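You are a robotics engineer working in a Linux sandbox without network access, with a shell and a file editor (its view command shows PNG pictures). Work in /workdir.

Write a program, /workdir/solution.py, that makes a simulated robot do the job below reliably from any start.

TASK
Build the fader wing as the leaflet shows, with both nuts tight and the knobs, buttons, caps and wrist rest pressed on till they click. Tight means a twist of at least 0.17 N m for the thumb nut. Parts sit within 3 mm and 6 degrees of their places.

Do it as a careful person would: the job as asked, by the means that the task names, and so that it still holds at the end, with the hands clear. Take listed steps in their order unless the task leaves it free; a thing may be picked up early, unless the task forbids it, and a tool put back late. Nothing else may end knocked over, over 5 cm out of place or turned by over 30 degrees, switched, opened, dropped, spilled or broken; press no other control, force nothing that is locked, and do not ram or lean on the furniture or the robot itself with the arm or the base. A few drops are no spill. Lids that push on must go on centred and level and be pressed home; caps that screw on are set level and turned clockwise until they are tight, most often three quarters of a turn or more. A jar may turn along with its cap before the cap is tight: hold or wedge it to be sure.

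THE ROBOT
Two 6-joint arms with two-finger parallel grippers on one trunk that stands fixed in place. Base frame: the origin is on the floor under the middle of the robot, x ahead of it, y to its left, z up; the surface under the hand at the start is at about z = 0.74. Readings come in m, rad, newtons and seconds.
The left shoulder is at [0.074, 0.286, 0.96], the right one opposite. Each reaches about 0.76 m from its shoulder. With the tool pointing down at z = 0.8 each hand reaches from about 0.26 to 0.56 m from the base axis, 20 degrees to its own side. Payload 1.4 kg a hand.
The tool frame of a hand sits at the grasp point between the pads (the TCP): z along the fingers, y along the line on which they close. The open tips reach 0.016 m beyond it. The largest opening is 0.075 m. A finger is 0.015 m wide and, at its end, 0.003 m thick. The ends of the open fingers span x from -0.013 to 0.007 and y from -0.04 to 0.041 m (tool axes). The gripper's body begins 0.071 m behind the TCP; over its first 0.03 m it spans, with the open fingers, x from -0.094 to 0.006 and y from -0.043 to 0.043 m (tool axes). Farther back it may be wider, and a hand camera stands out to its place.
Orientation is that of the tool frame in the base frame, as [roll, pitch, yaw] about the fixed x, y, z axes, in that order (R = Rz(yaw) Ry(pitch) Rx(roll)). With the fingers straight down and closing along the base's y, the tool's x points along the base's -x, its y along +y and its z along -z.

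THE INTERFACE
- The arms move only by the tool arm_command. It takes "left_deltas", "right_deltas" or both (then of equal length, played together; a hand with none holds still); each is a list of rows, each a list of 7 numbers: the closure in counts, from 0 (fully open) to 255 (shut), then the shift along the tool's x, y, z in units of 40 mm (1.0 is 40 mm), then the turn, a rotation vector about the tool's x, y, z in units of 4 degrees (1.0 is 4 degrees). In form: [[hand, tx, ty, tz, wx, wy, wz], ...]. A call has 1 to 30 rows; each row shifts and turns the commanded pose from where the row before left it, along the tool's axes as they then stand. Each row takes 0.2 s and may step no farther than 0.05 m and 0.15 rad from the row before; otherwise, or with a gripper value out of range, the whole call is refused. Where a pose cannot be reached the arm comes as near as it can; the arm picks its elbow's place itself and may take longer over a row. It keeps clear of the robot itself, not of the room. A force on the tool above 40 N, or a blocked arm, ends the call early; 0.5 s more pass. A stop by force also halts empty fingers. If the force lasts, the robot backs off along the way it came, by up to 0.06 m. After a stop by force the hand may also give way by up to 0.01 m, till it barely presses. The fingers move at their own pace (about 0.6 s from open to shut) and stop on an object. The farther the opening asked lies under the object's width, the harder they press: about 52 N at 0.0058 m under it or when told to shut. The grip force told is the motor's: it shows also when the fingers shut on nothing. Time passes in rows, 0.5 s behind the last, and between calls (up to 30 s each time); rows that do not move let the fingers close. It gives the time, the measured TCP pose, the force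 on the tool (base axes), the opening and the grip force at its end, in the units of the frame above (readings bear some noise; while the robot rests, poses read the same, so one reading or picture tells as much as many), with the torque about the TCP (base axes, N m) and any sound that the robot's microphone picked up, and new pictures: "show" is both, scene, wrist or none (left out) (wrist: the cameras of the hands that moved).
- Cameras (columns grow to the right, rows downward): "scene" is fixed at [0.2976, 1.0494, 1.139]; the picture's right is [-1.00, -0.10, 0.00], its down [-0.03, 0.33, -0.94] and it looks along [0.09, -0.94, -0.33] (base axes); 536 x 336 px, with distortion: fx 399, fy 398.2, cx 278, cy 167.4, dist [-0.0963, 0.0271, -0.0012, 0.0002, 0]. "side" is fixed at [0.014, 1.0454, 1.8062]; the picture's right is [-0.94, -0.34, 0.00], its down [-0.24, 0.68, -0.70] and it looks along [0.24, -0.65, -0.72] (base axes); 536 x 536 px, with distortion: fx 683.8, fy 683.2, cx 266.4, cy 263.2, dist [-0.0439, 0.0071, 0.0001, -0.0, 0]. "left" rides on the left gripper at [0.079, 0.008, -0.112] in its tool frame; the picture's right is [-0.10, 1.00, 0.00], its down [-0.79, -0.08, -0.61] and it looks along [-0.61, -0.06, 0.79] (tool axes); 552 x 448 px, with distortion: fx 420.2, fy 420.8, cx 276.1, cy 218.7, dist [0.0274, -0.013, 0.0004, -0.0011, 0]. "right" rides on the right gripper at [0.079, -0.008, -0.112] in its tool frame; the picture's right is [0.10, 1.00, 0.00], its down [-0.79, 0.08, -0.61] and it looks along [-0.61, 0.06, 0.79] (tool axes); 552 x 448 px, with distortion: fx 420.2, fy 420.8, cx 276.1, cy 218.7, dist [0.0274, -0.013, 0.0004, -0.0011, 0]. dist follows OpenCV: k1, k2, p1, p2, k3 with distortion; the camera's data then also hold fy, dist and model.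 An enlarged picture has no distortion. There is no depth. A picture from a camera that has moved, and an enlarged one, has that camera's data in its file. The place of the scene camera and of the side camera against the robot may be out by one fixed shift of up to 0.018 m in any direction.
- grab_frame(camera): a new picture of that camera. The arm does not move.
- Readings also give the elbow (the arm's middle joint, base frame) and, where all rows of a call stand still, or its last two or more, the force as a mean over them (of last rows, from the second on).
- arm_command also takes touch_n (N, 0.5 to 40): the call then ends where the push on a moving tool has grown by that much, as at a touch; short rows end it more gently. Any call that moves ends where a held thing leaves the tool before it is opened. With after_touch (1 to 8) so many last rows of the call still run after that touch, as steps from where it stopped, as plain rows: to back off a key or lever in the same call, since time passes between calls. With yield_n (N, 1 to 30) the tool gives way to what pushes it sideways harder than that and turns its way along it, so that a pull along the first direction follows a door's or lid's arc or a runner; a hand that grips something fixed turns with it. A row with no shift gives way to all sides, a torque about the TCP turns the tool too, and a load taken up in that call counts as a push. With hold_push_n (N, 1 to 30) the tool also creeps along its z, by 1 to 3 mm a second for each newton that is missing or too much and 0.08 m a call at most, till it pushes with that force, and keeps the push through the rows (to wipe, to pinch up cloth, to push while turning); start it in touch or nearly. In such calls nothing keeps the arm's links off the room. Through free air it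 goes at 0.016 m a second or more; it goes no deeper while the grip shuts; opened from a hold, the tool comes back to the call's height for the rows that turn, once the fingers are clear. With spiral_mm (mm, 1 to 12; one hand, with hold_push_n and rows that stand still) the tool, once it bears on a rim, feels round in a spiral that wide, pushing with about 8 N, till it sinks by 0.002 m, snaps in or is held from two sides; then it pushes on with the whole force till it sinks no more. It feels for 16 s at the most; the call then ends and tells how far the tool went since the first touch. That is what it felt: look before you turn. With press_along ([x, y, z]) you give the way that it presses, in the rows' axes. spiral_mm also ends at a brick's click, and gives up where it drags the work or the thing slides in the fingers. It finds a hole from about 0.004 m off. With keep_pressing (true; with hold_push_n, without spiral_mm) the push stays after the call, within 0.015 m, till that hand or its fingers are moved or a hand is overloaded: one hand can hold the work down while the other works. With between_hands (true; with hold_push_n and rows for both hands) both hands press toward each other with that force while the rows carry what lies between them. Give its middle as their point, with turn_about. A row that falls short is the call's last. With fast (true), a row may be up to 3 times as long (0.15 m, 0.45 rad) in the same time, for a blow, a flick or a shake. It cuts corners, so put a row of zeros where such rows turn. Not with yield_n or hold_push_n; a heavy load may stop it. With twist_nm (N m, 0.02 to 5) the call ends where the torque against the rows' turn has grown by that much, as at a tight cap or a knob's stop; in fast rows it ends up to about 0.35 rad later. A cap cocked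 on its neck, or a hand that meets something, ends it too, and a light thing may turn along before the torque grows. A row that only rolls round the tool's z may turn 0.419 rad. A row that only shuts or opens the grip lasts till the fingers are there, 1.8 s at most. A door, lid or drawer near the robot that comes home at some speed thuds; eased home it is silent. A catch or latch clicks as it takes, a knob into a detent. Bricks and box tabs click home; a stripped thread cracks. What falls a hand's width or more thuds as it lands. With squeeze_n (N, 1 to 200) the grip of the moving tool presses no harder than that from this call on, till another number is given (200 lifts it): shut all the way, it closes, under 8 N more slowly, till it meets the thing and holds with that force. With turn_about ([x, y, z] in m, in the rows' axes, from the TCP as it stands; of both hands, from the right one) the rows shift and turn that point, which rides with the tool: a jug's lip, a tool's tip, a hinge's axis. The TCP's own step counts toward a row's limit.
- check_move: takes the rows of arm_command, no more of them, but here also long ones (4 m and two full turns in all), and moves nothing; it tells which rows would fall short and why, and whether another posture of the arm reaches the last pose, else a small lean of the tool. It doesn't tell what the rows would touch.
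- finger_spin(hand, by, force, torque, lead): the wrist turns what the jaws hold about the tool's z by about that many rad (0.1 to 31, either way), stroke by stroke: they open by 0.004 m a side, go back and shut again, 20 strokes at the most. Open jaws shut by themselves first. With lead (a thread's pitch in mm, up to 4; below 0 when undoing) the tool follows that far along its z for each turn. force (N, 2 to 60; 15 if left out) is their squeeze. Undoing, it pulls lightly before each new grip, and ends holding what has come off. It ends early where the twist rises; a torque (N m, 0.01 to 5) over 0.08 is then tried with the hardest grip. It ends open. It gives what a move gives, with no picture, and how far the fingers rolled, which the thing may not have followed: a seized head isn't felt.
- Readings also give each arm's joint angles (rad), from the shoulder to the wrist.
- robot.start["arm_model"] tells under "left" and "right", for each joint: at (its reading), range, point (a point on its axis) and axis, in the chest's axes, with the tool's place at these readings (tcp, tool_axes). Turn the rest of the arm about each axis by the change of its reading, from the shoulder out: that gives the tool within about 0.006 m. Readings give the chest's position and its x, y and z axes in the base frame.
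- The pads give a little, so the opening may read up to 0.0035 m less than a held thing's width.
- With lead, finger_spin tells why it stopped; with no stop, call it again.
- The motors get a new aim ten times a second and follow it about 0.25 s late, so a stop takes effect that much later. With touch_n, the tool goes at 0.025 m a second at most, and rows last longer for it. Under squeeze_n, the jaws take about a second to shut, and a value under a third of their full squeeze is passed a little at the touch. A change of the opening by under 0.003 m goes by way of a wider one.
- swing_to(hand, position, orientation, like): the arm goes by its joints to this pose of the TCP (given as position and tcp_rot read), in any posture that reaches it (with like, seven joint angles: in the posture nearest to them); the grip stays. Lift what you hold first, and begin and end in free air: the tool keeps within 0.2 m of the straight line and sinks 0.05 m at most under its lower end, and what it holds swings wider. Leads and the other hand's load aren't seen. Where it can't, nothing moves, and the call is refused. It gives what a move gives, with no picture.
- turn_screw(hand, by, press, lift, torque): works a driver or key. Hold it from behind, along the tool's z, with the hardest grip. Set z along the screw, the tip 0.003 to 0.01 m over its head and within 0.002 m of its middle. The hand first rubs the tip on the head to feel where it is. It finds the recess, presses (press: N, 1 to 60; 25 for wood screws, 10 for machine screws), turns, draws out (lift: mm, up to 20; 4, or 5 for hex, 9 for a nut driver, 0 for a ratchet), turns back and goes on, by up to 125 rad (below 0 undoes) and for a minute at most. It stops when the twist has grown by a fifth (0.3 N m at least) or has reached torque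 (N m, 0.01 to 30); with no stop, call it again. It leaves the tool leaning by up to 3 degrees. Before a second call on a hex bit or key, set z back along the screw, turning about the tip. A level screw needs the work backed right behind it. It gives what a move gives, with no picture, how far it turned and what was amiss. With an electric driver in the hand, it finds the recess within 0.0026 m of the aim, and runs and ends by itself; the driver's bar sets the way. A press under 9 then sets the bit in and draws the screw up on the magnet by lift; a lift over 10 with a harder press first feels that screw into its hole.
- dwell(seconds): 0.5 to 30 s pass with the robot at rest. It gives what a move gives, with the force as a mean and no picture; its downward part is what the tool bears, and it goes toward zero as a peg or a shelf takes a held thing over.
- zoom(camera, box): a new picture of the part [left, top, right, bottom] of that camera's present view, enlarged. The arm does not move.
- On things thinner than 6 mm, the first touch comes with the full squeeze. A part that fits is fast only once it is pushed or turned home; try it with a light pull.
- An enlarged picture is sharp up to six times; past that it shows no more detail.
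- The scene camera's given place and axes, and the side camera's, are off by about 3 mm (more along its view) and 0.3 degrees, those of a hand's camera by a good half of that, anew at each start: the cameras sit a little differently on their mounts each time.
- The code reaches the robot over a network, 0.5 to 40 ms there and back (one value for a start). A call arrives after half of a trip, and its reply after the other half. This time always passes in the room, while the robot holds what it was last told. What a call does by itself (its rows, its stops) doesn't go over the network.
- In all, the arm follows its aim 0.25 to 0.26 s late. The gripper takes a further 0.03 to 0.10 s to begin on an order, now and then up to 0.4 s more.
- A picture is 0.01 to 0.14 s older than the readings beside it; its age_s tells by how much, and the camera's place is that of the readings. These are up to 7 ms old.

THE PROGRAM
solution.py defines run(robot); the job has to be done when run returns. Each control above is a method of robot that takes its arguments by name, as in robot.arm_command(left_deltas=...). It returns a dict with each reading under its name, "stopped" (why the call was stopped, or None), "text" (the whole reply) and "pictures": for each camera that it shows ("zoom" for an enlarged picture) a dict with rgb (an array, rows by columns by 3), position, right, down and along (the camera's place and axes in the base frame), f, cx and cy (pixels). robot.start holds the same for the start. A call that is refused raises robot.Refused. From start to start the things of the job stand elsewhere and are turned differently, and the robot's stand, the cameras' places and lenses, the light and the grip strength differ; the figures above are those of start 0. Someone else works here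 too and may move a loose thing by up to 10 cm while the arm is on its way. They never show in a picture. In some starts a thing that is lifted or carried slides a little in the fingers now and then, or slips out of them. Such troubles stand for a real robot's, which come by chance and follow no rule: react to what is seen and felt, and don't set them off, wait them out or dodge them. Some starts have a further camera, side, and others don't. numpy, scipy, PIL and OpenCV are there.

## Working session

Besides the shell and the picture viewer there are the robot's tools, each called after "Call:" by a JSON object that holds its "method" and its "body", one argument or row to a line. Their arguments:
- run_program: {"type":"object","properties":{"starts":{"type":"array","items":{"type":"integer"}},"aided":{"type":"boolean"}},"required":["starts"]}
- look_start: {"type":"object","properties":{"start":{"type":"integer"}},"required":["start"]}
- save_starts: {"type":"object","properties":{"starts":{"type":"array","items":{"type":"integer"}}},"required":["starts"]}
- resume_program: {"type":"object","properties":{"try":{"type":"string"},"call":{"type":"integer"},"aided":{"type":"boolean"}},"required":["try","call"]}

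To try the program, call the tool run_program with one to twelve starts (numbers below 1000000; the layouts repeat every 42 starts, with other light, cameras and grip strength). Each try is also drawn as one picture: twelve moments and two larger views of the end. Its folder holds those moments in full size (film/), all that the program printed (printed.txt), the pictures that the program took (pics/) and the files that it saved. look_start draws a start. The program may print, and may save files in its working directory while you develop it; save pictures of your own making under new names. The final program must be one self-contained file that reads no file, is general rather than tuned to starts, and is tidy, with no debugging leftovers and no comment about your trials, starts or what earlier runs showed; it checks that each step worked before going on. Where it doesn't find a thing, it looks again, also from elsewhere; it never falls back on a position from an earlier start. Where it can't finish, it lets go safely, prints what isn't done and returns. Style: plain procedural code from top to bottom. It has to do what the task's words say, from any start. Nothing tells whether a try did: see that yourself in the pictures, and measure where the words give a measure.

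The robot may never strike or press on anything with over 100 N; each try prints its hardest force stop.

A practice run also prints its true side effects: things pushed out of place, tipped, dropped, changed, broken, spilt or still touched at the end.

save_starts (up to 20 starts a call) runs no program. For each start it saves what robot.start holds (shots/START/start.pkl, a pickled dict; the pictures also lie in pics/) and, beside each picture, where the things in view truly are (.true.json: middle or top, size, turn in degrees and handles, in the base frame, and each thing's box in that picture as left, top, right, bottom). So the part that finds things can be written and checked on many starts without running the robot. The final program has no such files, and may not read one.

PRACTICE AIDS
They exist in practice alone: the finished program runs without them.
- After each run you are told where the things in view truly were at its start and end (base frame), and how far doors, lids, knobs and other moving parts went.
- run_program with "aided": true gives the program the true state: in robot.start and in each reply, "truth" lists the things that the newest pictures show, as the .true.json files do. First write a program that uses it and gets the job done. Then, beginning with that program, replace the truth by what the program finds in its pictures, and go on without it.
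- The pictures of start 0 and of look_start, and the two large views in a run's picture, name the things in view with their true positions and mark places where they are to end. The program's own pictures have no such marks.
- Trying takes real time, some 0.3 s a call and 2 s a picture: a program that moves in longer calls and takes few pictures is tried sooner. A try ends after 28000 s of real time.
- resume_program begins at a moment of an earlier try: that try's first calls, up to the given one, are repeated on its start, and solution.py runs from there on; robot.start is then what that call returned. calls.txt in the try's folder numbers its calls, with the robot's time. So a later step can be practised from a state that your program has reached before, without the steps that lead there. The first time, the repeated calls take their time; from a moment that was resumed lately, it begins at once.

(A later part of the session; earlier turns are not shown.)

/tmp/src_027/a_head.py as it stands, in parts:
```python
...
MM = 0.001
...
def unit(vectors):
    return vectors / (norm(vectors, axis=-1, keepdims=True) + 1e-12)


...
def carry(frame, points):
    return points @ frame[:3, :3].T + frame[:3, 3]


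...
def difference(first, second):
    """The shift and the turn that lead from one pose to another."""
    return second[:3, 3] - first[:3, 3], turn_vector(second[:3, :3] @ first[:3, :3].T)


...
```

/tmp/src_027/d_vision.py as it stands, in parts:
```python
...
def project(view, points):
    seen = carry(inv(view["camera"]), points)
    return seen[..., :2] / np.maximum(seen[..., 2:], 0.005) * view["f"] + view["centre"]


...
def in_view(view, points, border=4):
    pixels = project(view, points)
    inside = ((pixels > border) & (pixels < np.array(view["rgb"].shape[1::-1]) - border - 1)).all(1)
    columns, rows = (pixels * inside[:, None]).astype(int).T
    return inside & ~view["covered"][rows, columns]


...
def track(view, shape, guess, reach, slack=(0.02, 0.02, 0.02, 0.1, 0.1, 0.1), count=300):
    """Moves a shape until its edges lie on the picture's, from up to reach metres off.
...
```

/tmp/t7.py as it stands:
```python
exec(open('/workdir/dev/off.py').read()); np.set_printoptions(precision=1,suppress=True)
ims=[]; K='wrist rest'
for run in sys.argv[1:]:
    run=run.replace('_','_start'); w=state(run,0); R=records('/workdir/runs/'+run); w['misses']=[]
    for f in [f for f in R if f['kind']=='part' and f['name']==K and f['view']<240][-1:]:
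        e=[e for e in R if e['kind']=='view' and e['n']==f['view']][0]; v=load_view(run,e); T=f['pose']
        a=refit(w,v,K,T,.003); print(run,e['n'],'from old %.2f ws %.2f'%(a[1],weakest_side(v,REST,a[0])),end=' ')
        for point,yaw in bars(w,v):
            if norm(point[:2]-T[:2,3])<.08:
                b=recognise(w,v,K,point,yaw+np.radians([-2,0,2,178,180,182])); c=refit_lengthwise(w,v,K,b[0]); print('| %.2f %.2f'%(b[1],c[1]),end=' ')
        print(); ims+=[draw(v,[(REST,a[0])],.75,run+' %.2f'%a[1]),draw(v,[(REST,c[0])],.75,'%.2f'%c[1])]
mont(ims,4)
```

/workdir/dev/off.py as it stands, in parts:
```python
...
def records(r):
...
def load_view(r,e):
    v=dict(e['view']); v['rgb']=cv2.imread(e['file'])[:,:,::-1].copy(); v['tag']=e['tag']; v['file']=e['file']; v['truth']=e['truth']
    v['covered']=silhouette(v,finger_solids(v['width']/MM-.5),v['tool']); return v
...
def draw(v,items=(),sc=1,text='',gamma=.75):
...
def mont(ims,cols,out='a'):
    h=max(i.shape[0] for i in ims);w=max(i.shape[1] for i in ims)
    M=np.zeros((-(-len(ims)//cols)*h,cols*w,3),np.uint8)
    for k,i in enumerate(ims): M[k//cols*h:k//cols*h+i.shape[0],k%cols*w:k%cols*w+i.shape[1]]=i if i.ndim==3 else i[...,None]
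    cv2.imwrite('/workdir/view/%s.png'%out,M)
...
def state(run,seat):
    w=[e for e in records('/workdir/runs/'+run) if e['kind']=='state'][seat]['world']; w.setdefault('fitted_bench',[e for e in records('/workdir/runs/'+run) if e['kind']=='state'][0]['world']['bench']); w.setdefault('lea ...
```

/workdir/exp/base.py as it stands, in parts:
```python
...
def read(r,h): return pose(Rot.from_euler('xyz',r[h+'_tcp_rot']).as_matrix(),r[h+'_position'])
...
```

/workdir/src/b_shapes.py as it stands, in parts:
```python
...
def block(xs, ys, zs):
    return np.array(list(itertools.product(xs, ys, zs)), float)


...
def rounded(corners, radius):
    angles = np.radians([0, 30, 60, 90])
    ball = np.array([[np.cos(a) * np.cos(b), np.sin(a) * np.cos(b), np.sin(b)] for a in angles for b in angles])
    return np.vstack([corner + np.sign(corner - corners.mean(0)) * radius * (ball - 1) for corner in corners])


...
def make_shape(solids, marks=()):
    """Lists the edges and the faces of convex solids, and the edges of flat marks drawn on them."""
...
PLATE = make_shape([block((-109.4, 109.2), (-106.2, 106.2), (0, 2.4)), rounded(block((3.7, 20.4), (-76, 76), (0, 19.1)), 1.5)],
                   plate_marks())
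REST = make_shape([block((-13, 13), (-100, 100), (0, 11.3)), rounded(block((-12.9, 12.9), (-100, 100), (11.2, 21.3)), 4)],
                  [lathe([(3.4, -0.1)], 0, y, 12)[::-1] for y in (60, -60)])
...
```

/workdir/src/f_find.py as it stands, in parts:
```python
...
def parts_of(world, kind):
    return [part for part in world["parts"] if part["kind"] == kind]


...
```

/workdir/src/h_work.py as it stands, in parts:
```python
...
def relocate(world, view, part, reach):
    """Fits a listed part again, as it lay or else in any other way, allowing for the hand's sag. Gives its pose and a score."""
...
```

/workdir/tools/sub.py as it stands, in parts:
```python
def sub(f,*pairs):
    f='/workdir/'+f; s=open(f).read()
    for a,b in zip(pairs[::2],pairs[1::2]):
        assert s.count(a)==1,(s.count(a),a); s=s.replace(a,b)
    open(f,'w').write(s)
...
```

View /workdir/view/a.png

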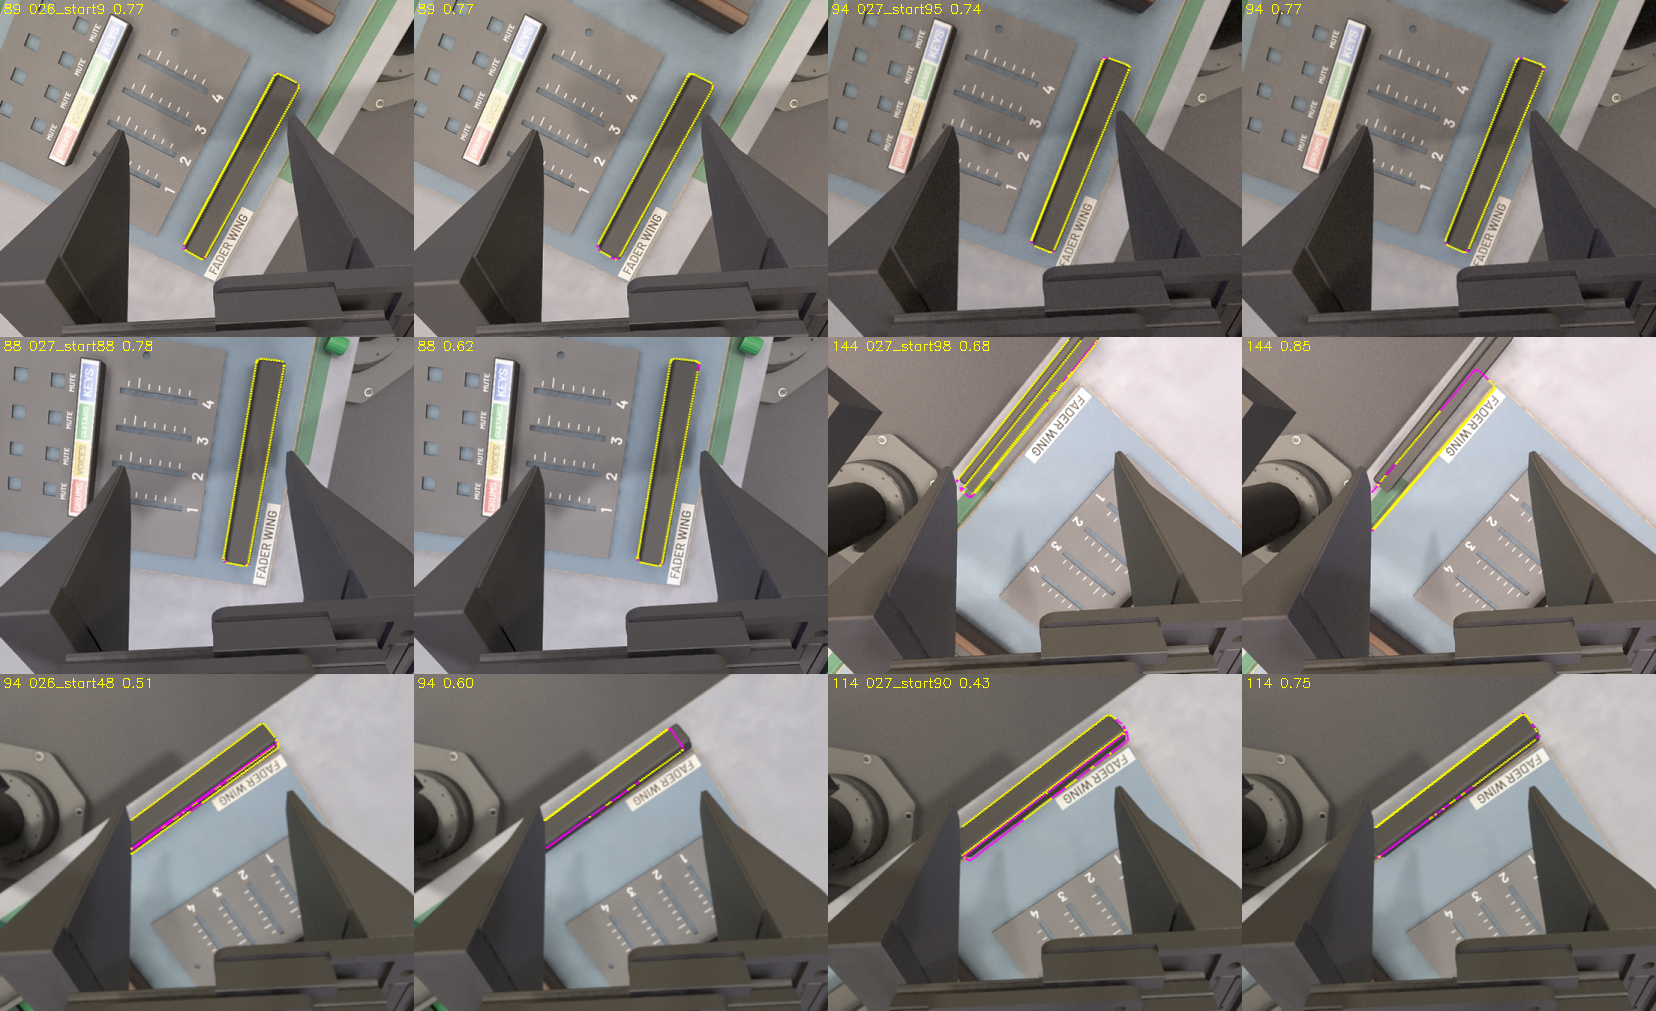

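```bash
cd /workdir && python3 - <<'E'
exec(open('/workdir/tools/sub.py').read())
sub('src/b_shapes.py','''make_shape([block((-13, 13), (-100, 100), (0, 11.3)), rounded(block((-12.9, 12.9), (-100, 100), (11.2, 21.3)), 4)],''',
'''make_shape([np.vstack([block((-13, 13), (-100, 100), [0]), rounded(block((-13, 13), (-100, 100), (11.2, 21.3)), 4)])],''')
E
(python3 /tmp/t6.py 0 > /tmp/o0 2>&1 & python3 /tmp/t6.py 1 > /tmp/o1 2>&1; wait); sort /tmp/o0 /tmp/o1 | tr -s ' ' | sed 's/\.\([] ]\)/\1/g' | cut -d'|' -f1,3 | grep -v "wrist 1.0[0-9](1.0[0-9]) d\[ *-*[01] -*[01] -*[01]\] tilt 0(0)"; python3 /tmp/t7.py 025_59 026_59 027_59 027_98 026_48 027_90
```

```text
025 15 | wrist 1.05(1.04) d[-0 -2 -0] tilt 0(0) loc 1.05 [-0 3 0] t0 2s
025 44 | wrist 1.05(1.03) d[-0 -2 0] tilt 0(0) loc 1.05 [1 5 0] t0 3s
025 59 | wrist 0.89(0.81) d[-2 -5 -4] tilt 12(13) loc 0.93 [-1 -0 0] t13 8s
026 44 | wrist 1.05(1.02) d[-1 -2 0] tilt 0(0) 2s
026 46 | wrist 1.05(1.04) d[-2 -2 0] tilt 0(0) loc 1.05 [2 4 0] t0 3s
026 48 | wrist 0.91(0.91) d[-1 0 -0] tilt 21(22) loc 0.90 [ 2 -1 -0] t20 4s
026 56 | wrist 0.99(0.85) d[0 1 0] tilt 90(89) loc 1.00 [ 1 5 -0] t90 5s
026 59 | wrist 0.97(0.93) d[ 2 -3 -2] tilt 0(89) 7s
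027 59 | wrist 0.97(0.91) d[1 1 1] tilt 0(19) 5s
027 90 | wrist 0.92(0.89) d[-0 -1 1] tilt 21(36) loc 0.92 [ 2 2 -1] t20 7s
027 98 | wrist 0.98(0.84) d[-0 6 -0] tilt 90(90) loc 0.99 [ 2 4 -0] t90 8s
027 103 | wrist 1.05(1.02) d[-2 -2 0] tilt 0(0) loc 1.05 [2 3 1] t0 3s
025_start59 89 from old 0.84 ws 0.71 | 0.33 0.43 | 0.92 0.89 
026_start59 91 from old 0.90 ws 0.67 | 0.93 0.97 
027_start59 85 from old 0.92 ws 0.99 | 0.99 0.97 
027_start98 144 from old 0.86 ws 0.50 | 0.96 1.00 | 0.80 0.77 
026_start48 94 from old 0.91 ws 1.00 | 0.91 0.91 | 0.91 0.91 
027_start90 114 from old 0.92 ws 0.99 | 0.92 0.92 | 0.92 0.92 
```

View /workdir/view/a.png

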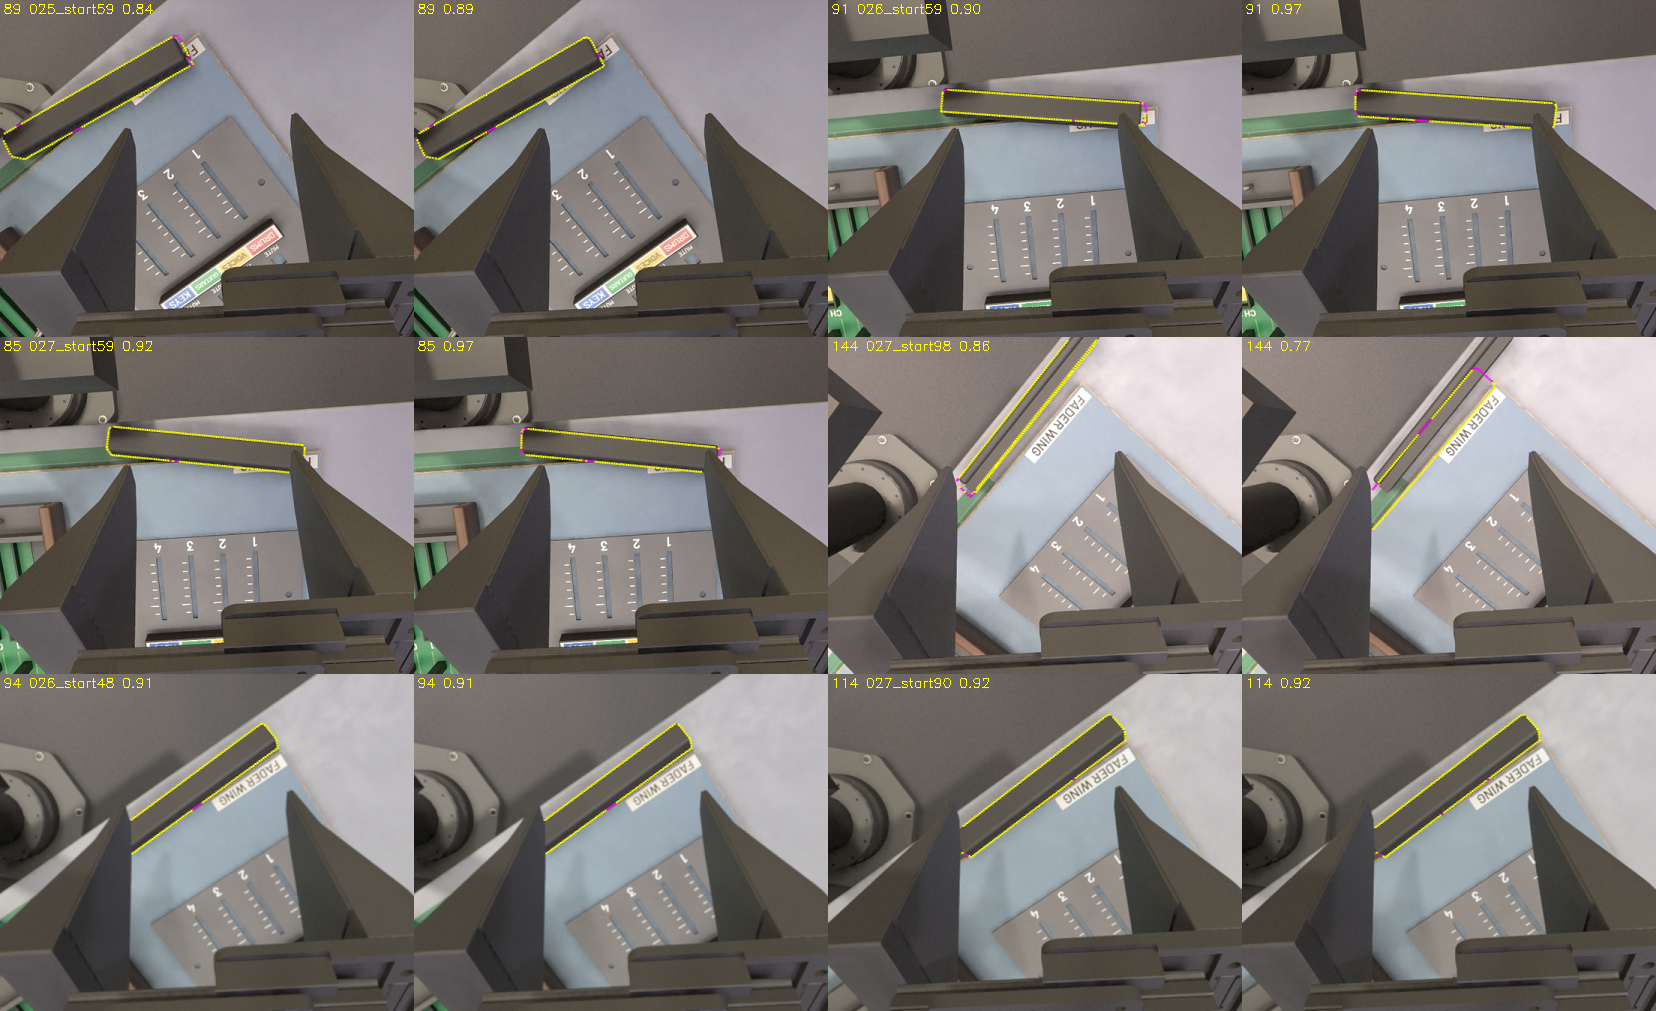

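```bash
cd /workdir && cat > /tmp/t8.py <<'E'
exec(open('/workdir/dev/off.py').read()); np.set_printoptions(precision=1,suppress=True); ims=[]
for run in ('027_start59','025_start50','026_start9','026_start59'):
    w=state(run,4); R=records('/workdir/runs/'+run); w['misses']=[]; p=parts_of(w,'plate')[0]
    E=[e for e in R if e['kind']=='view' and e['tag']=='pre plate']
    for e,reach in zip(E,(.013,.035)):
        v=load_view(run,e); f,sc=relocate(w,v,p,reach); print(run,'%.2f'%sc,np.r_[difference(p['pose'],f)]*1000)
    ims.append(draw(v,[(PLATE,f)],.75,run))
for s in (47,58,86,88,90,92,93,95,96,98,103):
    run='027_start%d'%s; R=records('/workdir/runs/'+run); out=''
    for tag in ('hover wrist rest','put wrist rest'):
        f=[f for f in R if f['kind']=='fit' and f['name']=='wrist rest' and f['view'] in [e['n'] for e in R if e['kind']=='view' and e['tag']==tag]][-1]
        v=load_view(run,[e for e in R if e['kind']=='view' and e['n']==f['view']][0]); v['camera']=f.get('camera',v['camera'])
        T,sc=track(v,REST,f['pose'],.002,(0.002, 0.002, 0.0006, 0.03, 0.03, 0.03) if tag[0]=='h' else (0.0004, 0.0004, 0.004, 0.02, 0.02, 0.03),500); out+=' | %.2f %s'%(sc,np.r_[difference(f['pose'],T)]*1000)
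    print(s,out)
mont(ims,4)
E
python3 /tmp/t8.py
```

```text
027_start59 0.44 [-4.6 33.4 -0.5 -0.2 -0.2 13.5]
027_start59 1.00 [-37.1  33.4  -1.   -0.1   0.1  14.6]
025_start50 0.58 [-8.6 19.2  0.1  0.1 -0.1  8.1]
025_start50 1.04 [-23.4  19.2   0.1   0.3   0.2   8.2]
026_start9 0.53 [ -6.6 -21.6  -0.2  -0.1  -0.   -7.7]
026_start9 1.01 [-21.5 -21.1  -0.6   0.1   0.5  -6.3]
026_start59 0.43 [-11.7  -9.8  -0.2  -0.1  -0.2  -0.3]
026_start59 0.35 [-29.7  19.9  -0.2  -0.1  -0.2 -12.1]
47  | 0.99 [ 0.  -0.2  0.3 10.3  1.3 -0.6] | 0.98 [ 0.1 -0.  -0.9 -2.4  2.9 -2.1]
58  | 1.00 [ 0.1  0.6 -0.1 -0.5 -2.   0.4] | 0.99 [ 0.  -0.  -0.7 -0.5  0.1 -0.3]
86  | 1.00 [ 0.1 -0.  -0.4  0.9 -5.5 -0. ] | 0.98 [ 0.  -0.  -0.9 -1.2  0.6 -0.8]
88  | 1.00 [ 0.1  0.2 -0.1  2.9 -4.1 -0.2] | 1.00 [ 0.  -0.  -0.7 -0.1 -0.2 -0.1]
90  | 0.99 [ 0.1  0.   0.2  7.3  0.3 -0.8] | 0.98 [ 0.  -0.  -0.8 -0.7  0.5 -0.4]
92  | 0.99 [ 0.1 -0.2 -0.2  6.1 -2.5 -0.4] | 0.99 [ 0.  -0.  -0.6 -0.1  0.9 -0.9]
93  | 0.99 [ 0.1 -0.2  0.   7.1 -1.5 -0.5] | 0.97 [ 0.  -0.  -0.7 -2.6  1.  -0.4]
95  | 1.00 [ 0.1  0.3 -0.2  0.7 -3.1  0. ] | 0.99 [ 0.  -0.  -0.6 -1.   1.  -1. ]
96  | 0.96 [ 0.1  0.3 -0.1  1.3 -2.2 -0.1] | 0.98 [ 0.   0.  -0.4  1.4  0.1 -0.2]
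98  | 1.00 [ 0.1  0.3  0.1  4.4 -0.6 -0.2] | 0.99 [ 0.  -0.  -0.6 -1.7 -0.5  0.1]
103  | 0.94 [ 0.1  0.  -0.3  0.7 -3.3 -0.4] | 0.99 [ 0.  -0.  -0.8 -0.7  0.5 -0.6]
```

View /workdir/view/a.png

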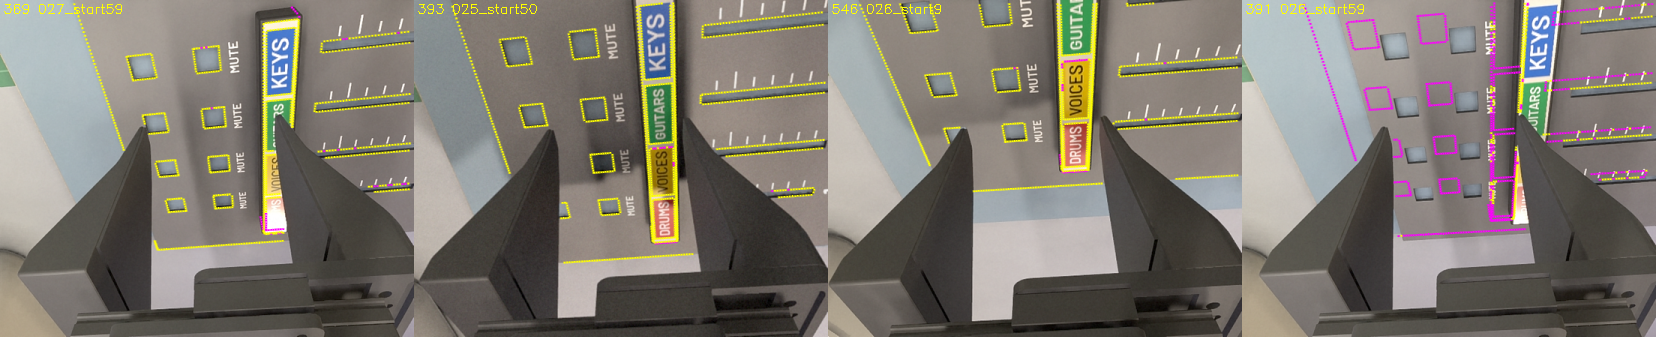

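```bash
cd /workdir && sed -i 's/(11.2, 21.3)), 4)/(11, 20.9)), 4)/' src/b_shapes.py && cat runs/02[567]_*/log.txt | grep -o "'heard': '[^']*'" | sort | uniq -c; cat > /tmp/t9.py <<'E'
exec(open('/workdir/dev/off.py').read())
ims=[]
for run in ['027_start%d'%k for k in (47,59,58,86,88,90,92,93,95,96,98,103)]:
    w=state(run,0); R=records('/workdir/runs/'+run)
    g=np.stack(np.meshgrid(np.arange(100,420,1.25),np.arange(-250,-650,-1.25),[-8]),-1)[:,:,0]*MM; P=carry(w['fitted_bench'],g); im=np.zeros(g.shape,np.uint8); best=np.zeros(g.shape[:2])
    for e in R:
        if e['kind']=='view' and e['tag'] in('survey','again') and e['view']['f']<500:
            v=load_view(run,e); px=np.float32(project(v,P)); ok=cv2.remap(np.uint8(~v['covered']),px,None,0)*unit(v['camera'][:3,3]-P)[...,2]
            c=cv2.remap(v['rgb'][:,:,::-1].copy(),px,None,1); im[ok>best]=c[ok>best]; best=np.maximum(best,ok)
    cv2.rectangle(im,(100,136),(400,400),(0,0,255),1); cv2.putText(im,run[9:],(3,15),0,.45,(0,255,255),1); ims.append(im)
mont(ims,6)
E
python3 /tmp/t9.py; cat dev/t_chain.py
```

```text
      2 'heard': 'pop'
    391 'heard': 'snap'
      1 'heard': 'thud'
# chains of planned moves from random lying poses
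exec(open('/workdir/dev/off.py').read())
rng=np.random.default_rng(int(sys.argv[1])); W={}
for kind,seat,lies in(('fader',1,[(90,0),(-90,0)]),('nut',5,[(180,0),(62,0)]),('button',8,[(90,0),(180,0)]),('red knob',11,[(90,0),(180,0)]),('cap',16,[(90,0),(0,90),(180,0)]),('wrist rest',19,[(0,90),(180,0)]))[int(sys.argv[2])::2]:
  for lie in lies:
    out=[]
    for run in('023_start19','023_start2','023_start6'):
      for rep in range(2):
        if (run,seat) not in W: W[run,seat]=state(run,seat)
        w=dict(W[run,seat]); w['misses']=[]; w['parts']=[p for p in w['parts'] if p['kind']!=kind]; sh=KINDS[kind]['shape']; ob=cv2.dilate(obstacle_map(w),np.ones((9,9))); lo=cv2.erode(obstacle_map(w),np.ones((3,3)))
        while True:
            f=pose(turn(Z*rng.uniform(0,6.3))@turn(np.radians([*lie,0])),[rng.uniform(.25,.62),rng.uniform(-.35,.35),.8]); P=surface_points(sh,f)
            if map_at(ob,P).max()<BOARD+.001 and np.ptp(map_at(lo,P))<.001 and P[:,0].min()>w['bench'][0,3]-.19: break
        f=shifted(f,-Z*clearance(w['ground'],P)); part=dict(kind=kind,pose=f,score=1); w['parts'].append(part); s=''
        for i in range(7):
            m=choose_move(w,parts_of(w,kind))
            if m['cost']==np.inf: s+='X(%d,%d)'%tuple(part['pose'][:2,3]*1000); break
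            if m['make_goals'] is seat_goals: s+='S'; break
            g=m['goal']; ax=np.abs(g[2,:3]).argmax(); g=turned(g,swing_between(g[:3,ax]*np.sign(g[2,ax]),Z),g[:3,3]); 
            m['part']['pose']=shifted(g,-Z*clearance(w['ground'],surface_points(KINDS[m['part']['kind']]['shape'],g))); s+=m['arm']['side'][0]+'%.0f'%m['cost']+('' if m['part'] is part else '*')
        out.append(s)
    print(kind,lie,' '.join(out),flush=True)
```

View /workdir/view/a.png

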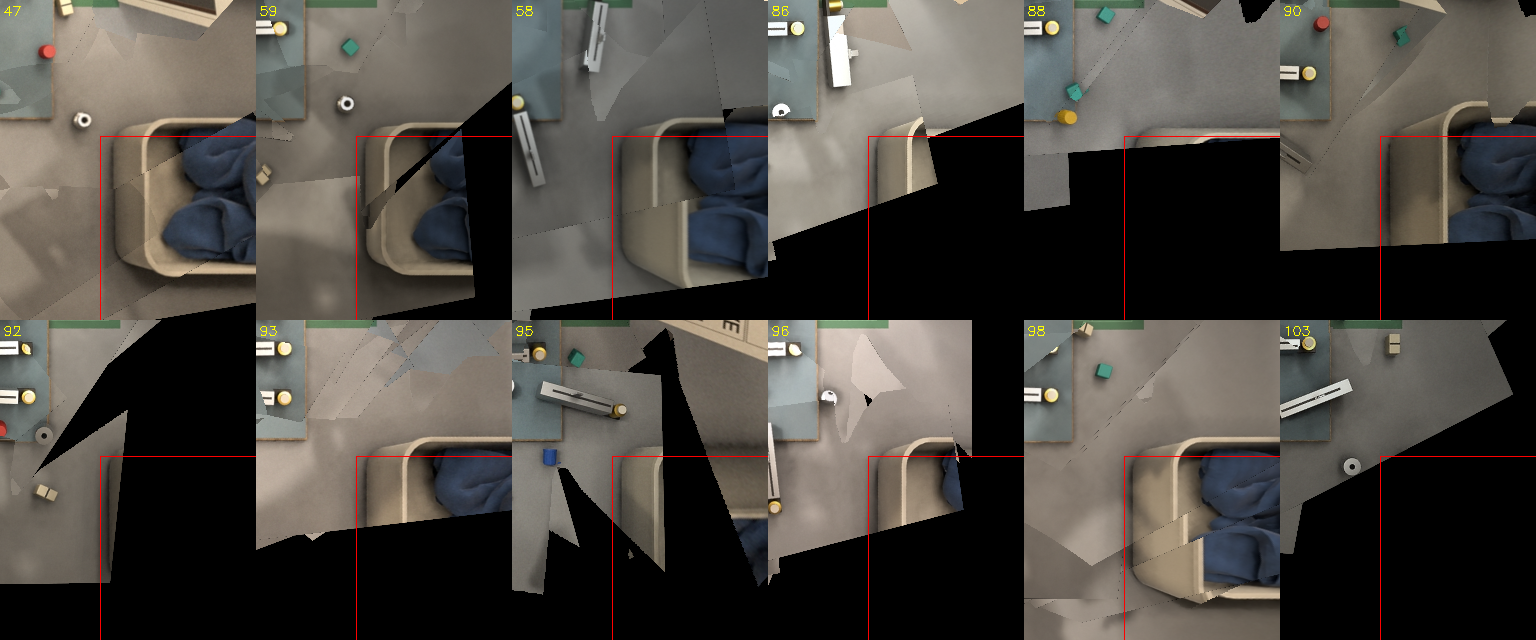

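```bash
cd /workdir && grep -B6 -A8 "'pop'\|'thud'" runs/02[567]_*/log.txt | grep -v "\.\. " | cut -c6-190 | sed 's/log.txt//' | head -50; cat > /tmp/t10.py <<'E'
exec(open('/workdir/dev/off.py').read())
V=[]
for run in ['027_start%d'%k for k in (47,59,58,90,93,98)]:
    w=state(run,0); R=records('/workdir/runs/'+run); c=0
    for e in R:
        if e['kind']=='view' and e['tag'] in('survey','again') and e['view']['f']<500 and c<3:
            v=load_view(run,e)
            if in_view(v,carry(w['fitted_bench'],block((.24,.28),(-.41,-.46),(0,.1)))).mean()>.8: v['T']=w['fitted_bench']; V.append(v); c+=1
ims=[]
for v in V[:12]:
    im=draw(v,[],.75)
    for z,col in((-9,(0,0,255)),(60,(0,255,0)),(110,(255,0,0))):
        cv2.polylines(im,[np.int32(project(v,carry(v['T'],np.array([[350,-410,z],[235,-410,z],[235,-560,z]])*MM))*.75)],False,col,1)
    ims.append(im)
mont(ims,4)
E
python3 /tmp/t10.py
```

```text
027_start58/-[1399]   wiggled [ 0.9 -2.5  0.9 -5.2  3.9 -0.7] 
027_start58/-[1400]   pressed 6 [ 0.2 -3.  -3.7 -5.9  5.4 -1.3] 
027_start58/-[1401]   pressed 13 [ 0.  -2.1 -5.3 -7.7  7.6  2.4] 
027_start58/-[1402]   pressed 18 [-0.6 -2.8 -6.  -5.6  5.6  2.9] 
027_start58/-[1403] !! arm_command {'heard': 'snap'}
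027_start58/:[1404] !! arm_command {'heard': 'pop'}
027_start58/-[1408]   chassis 0.861 [-0.1  2.5  1.   0.4  0.1  6.9]
027_start58/-[1408]   inspect 0.992 [ 0.   0.   1.1  1.7  1.  -0.5]
027_start58/-[1408]   off [0. 0. 0.] True

027_start88/-[1360] dipped 2 [-0.5  0.9  2.3  1.  20.2  2.3]
027_start88/-[1361]   wiggled [ 0.2  0.3  0.2 -1.8 13.8 -3.7] 
027_start88/-[1362] !! arm_command {'heard': 'snap'}
027_start88/-[1362]   pressed 6 [-0.1 -0.4 -5.2 -4.6 11.8 -4.2] snap
027_start88/:[1364] !! arm_command {'heard': 'pop'}
027_start88/-[1368]   chassis 0.857 [-1.3 -0.4  0.6  0.5 -0.2 -1.2]
027_start88/-[1368]   inspect 1.000 [ 0.   0.  -0.1  3.9 -0.3 -4.4]
027_start88/-[1368]   off [0. 0. 0.] True

027_start98/-[452] grip 0.873 opening 38.000 width 19.700 20.000
027_start98/:[454] !! arm_command {'stopped': 'stopped in row 12 (left hand): the held thing left the tool; the commanded pose is now the measured one', 'heard': 'thud'}
027_start98/-[461] chassis again 0.806 [-0.4  0.5 -0.5 -7.3 -1.9 -0.6]
027_start98/-[464] survey left [491.1 458.9 749. ] 4005
027_start98/-[464]   fit plate 0.977 0.880 [499.3 443.1 758.6] tilt 0
027_start98/-[464] MOVE plate left seat_goals 0.245 [499.4 443.1 749. ] z [ 0.   0.1 -1. ]
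```

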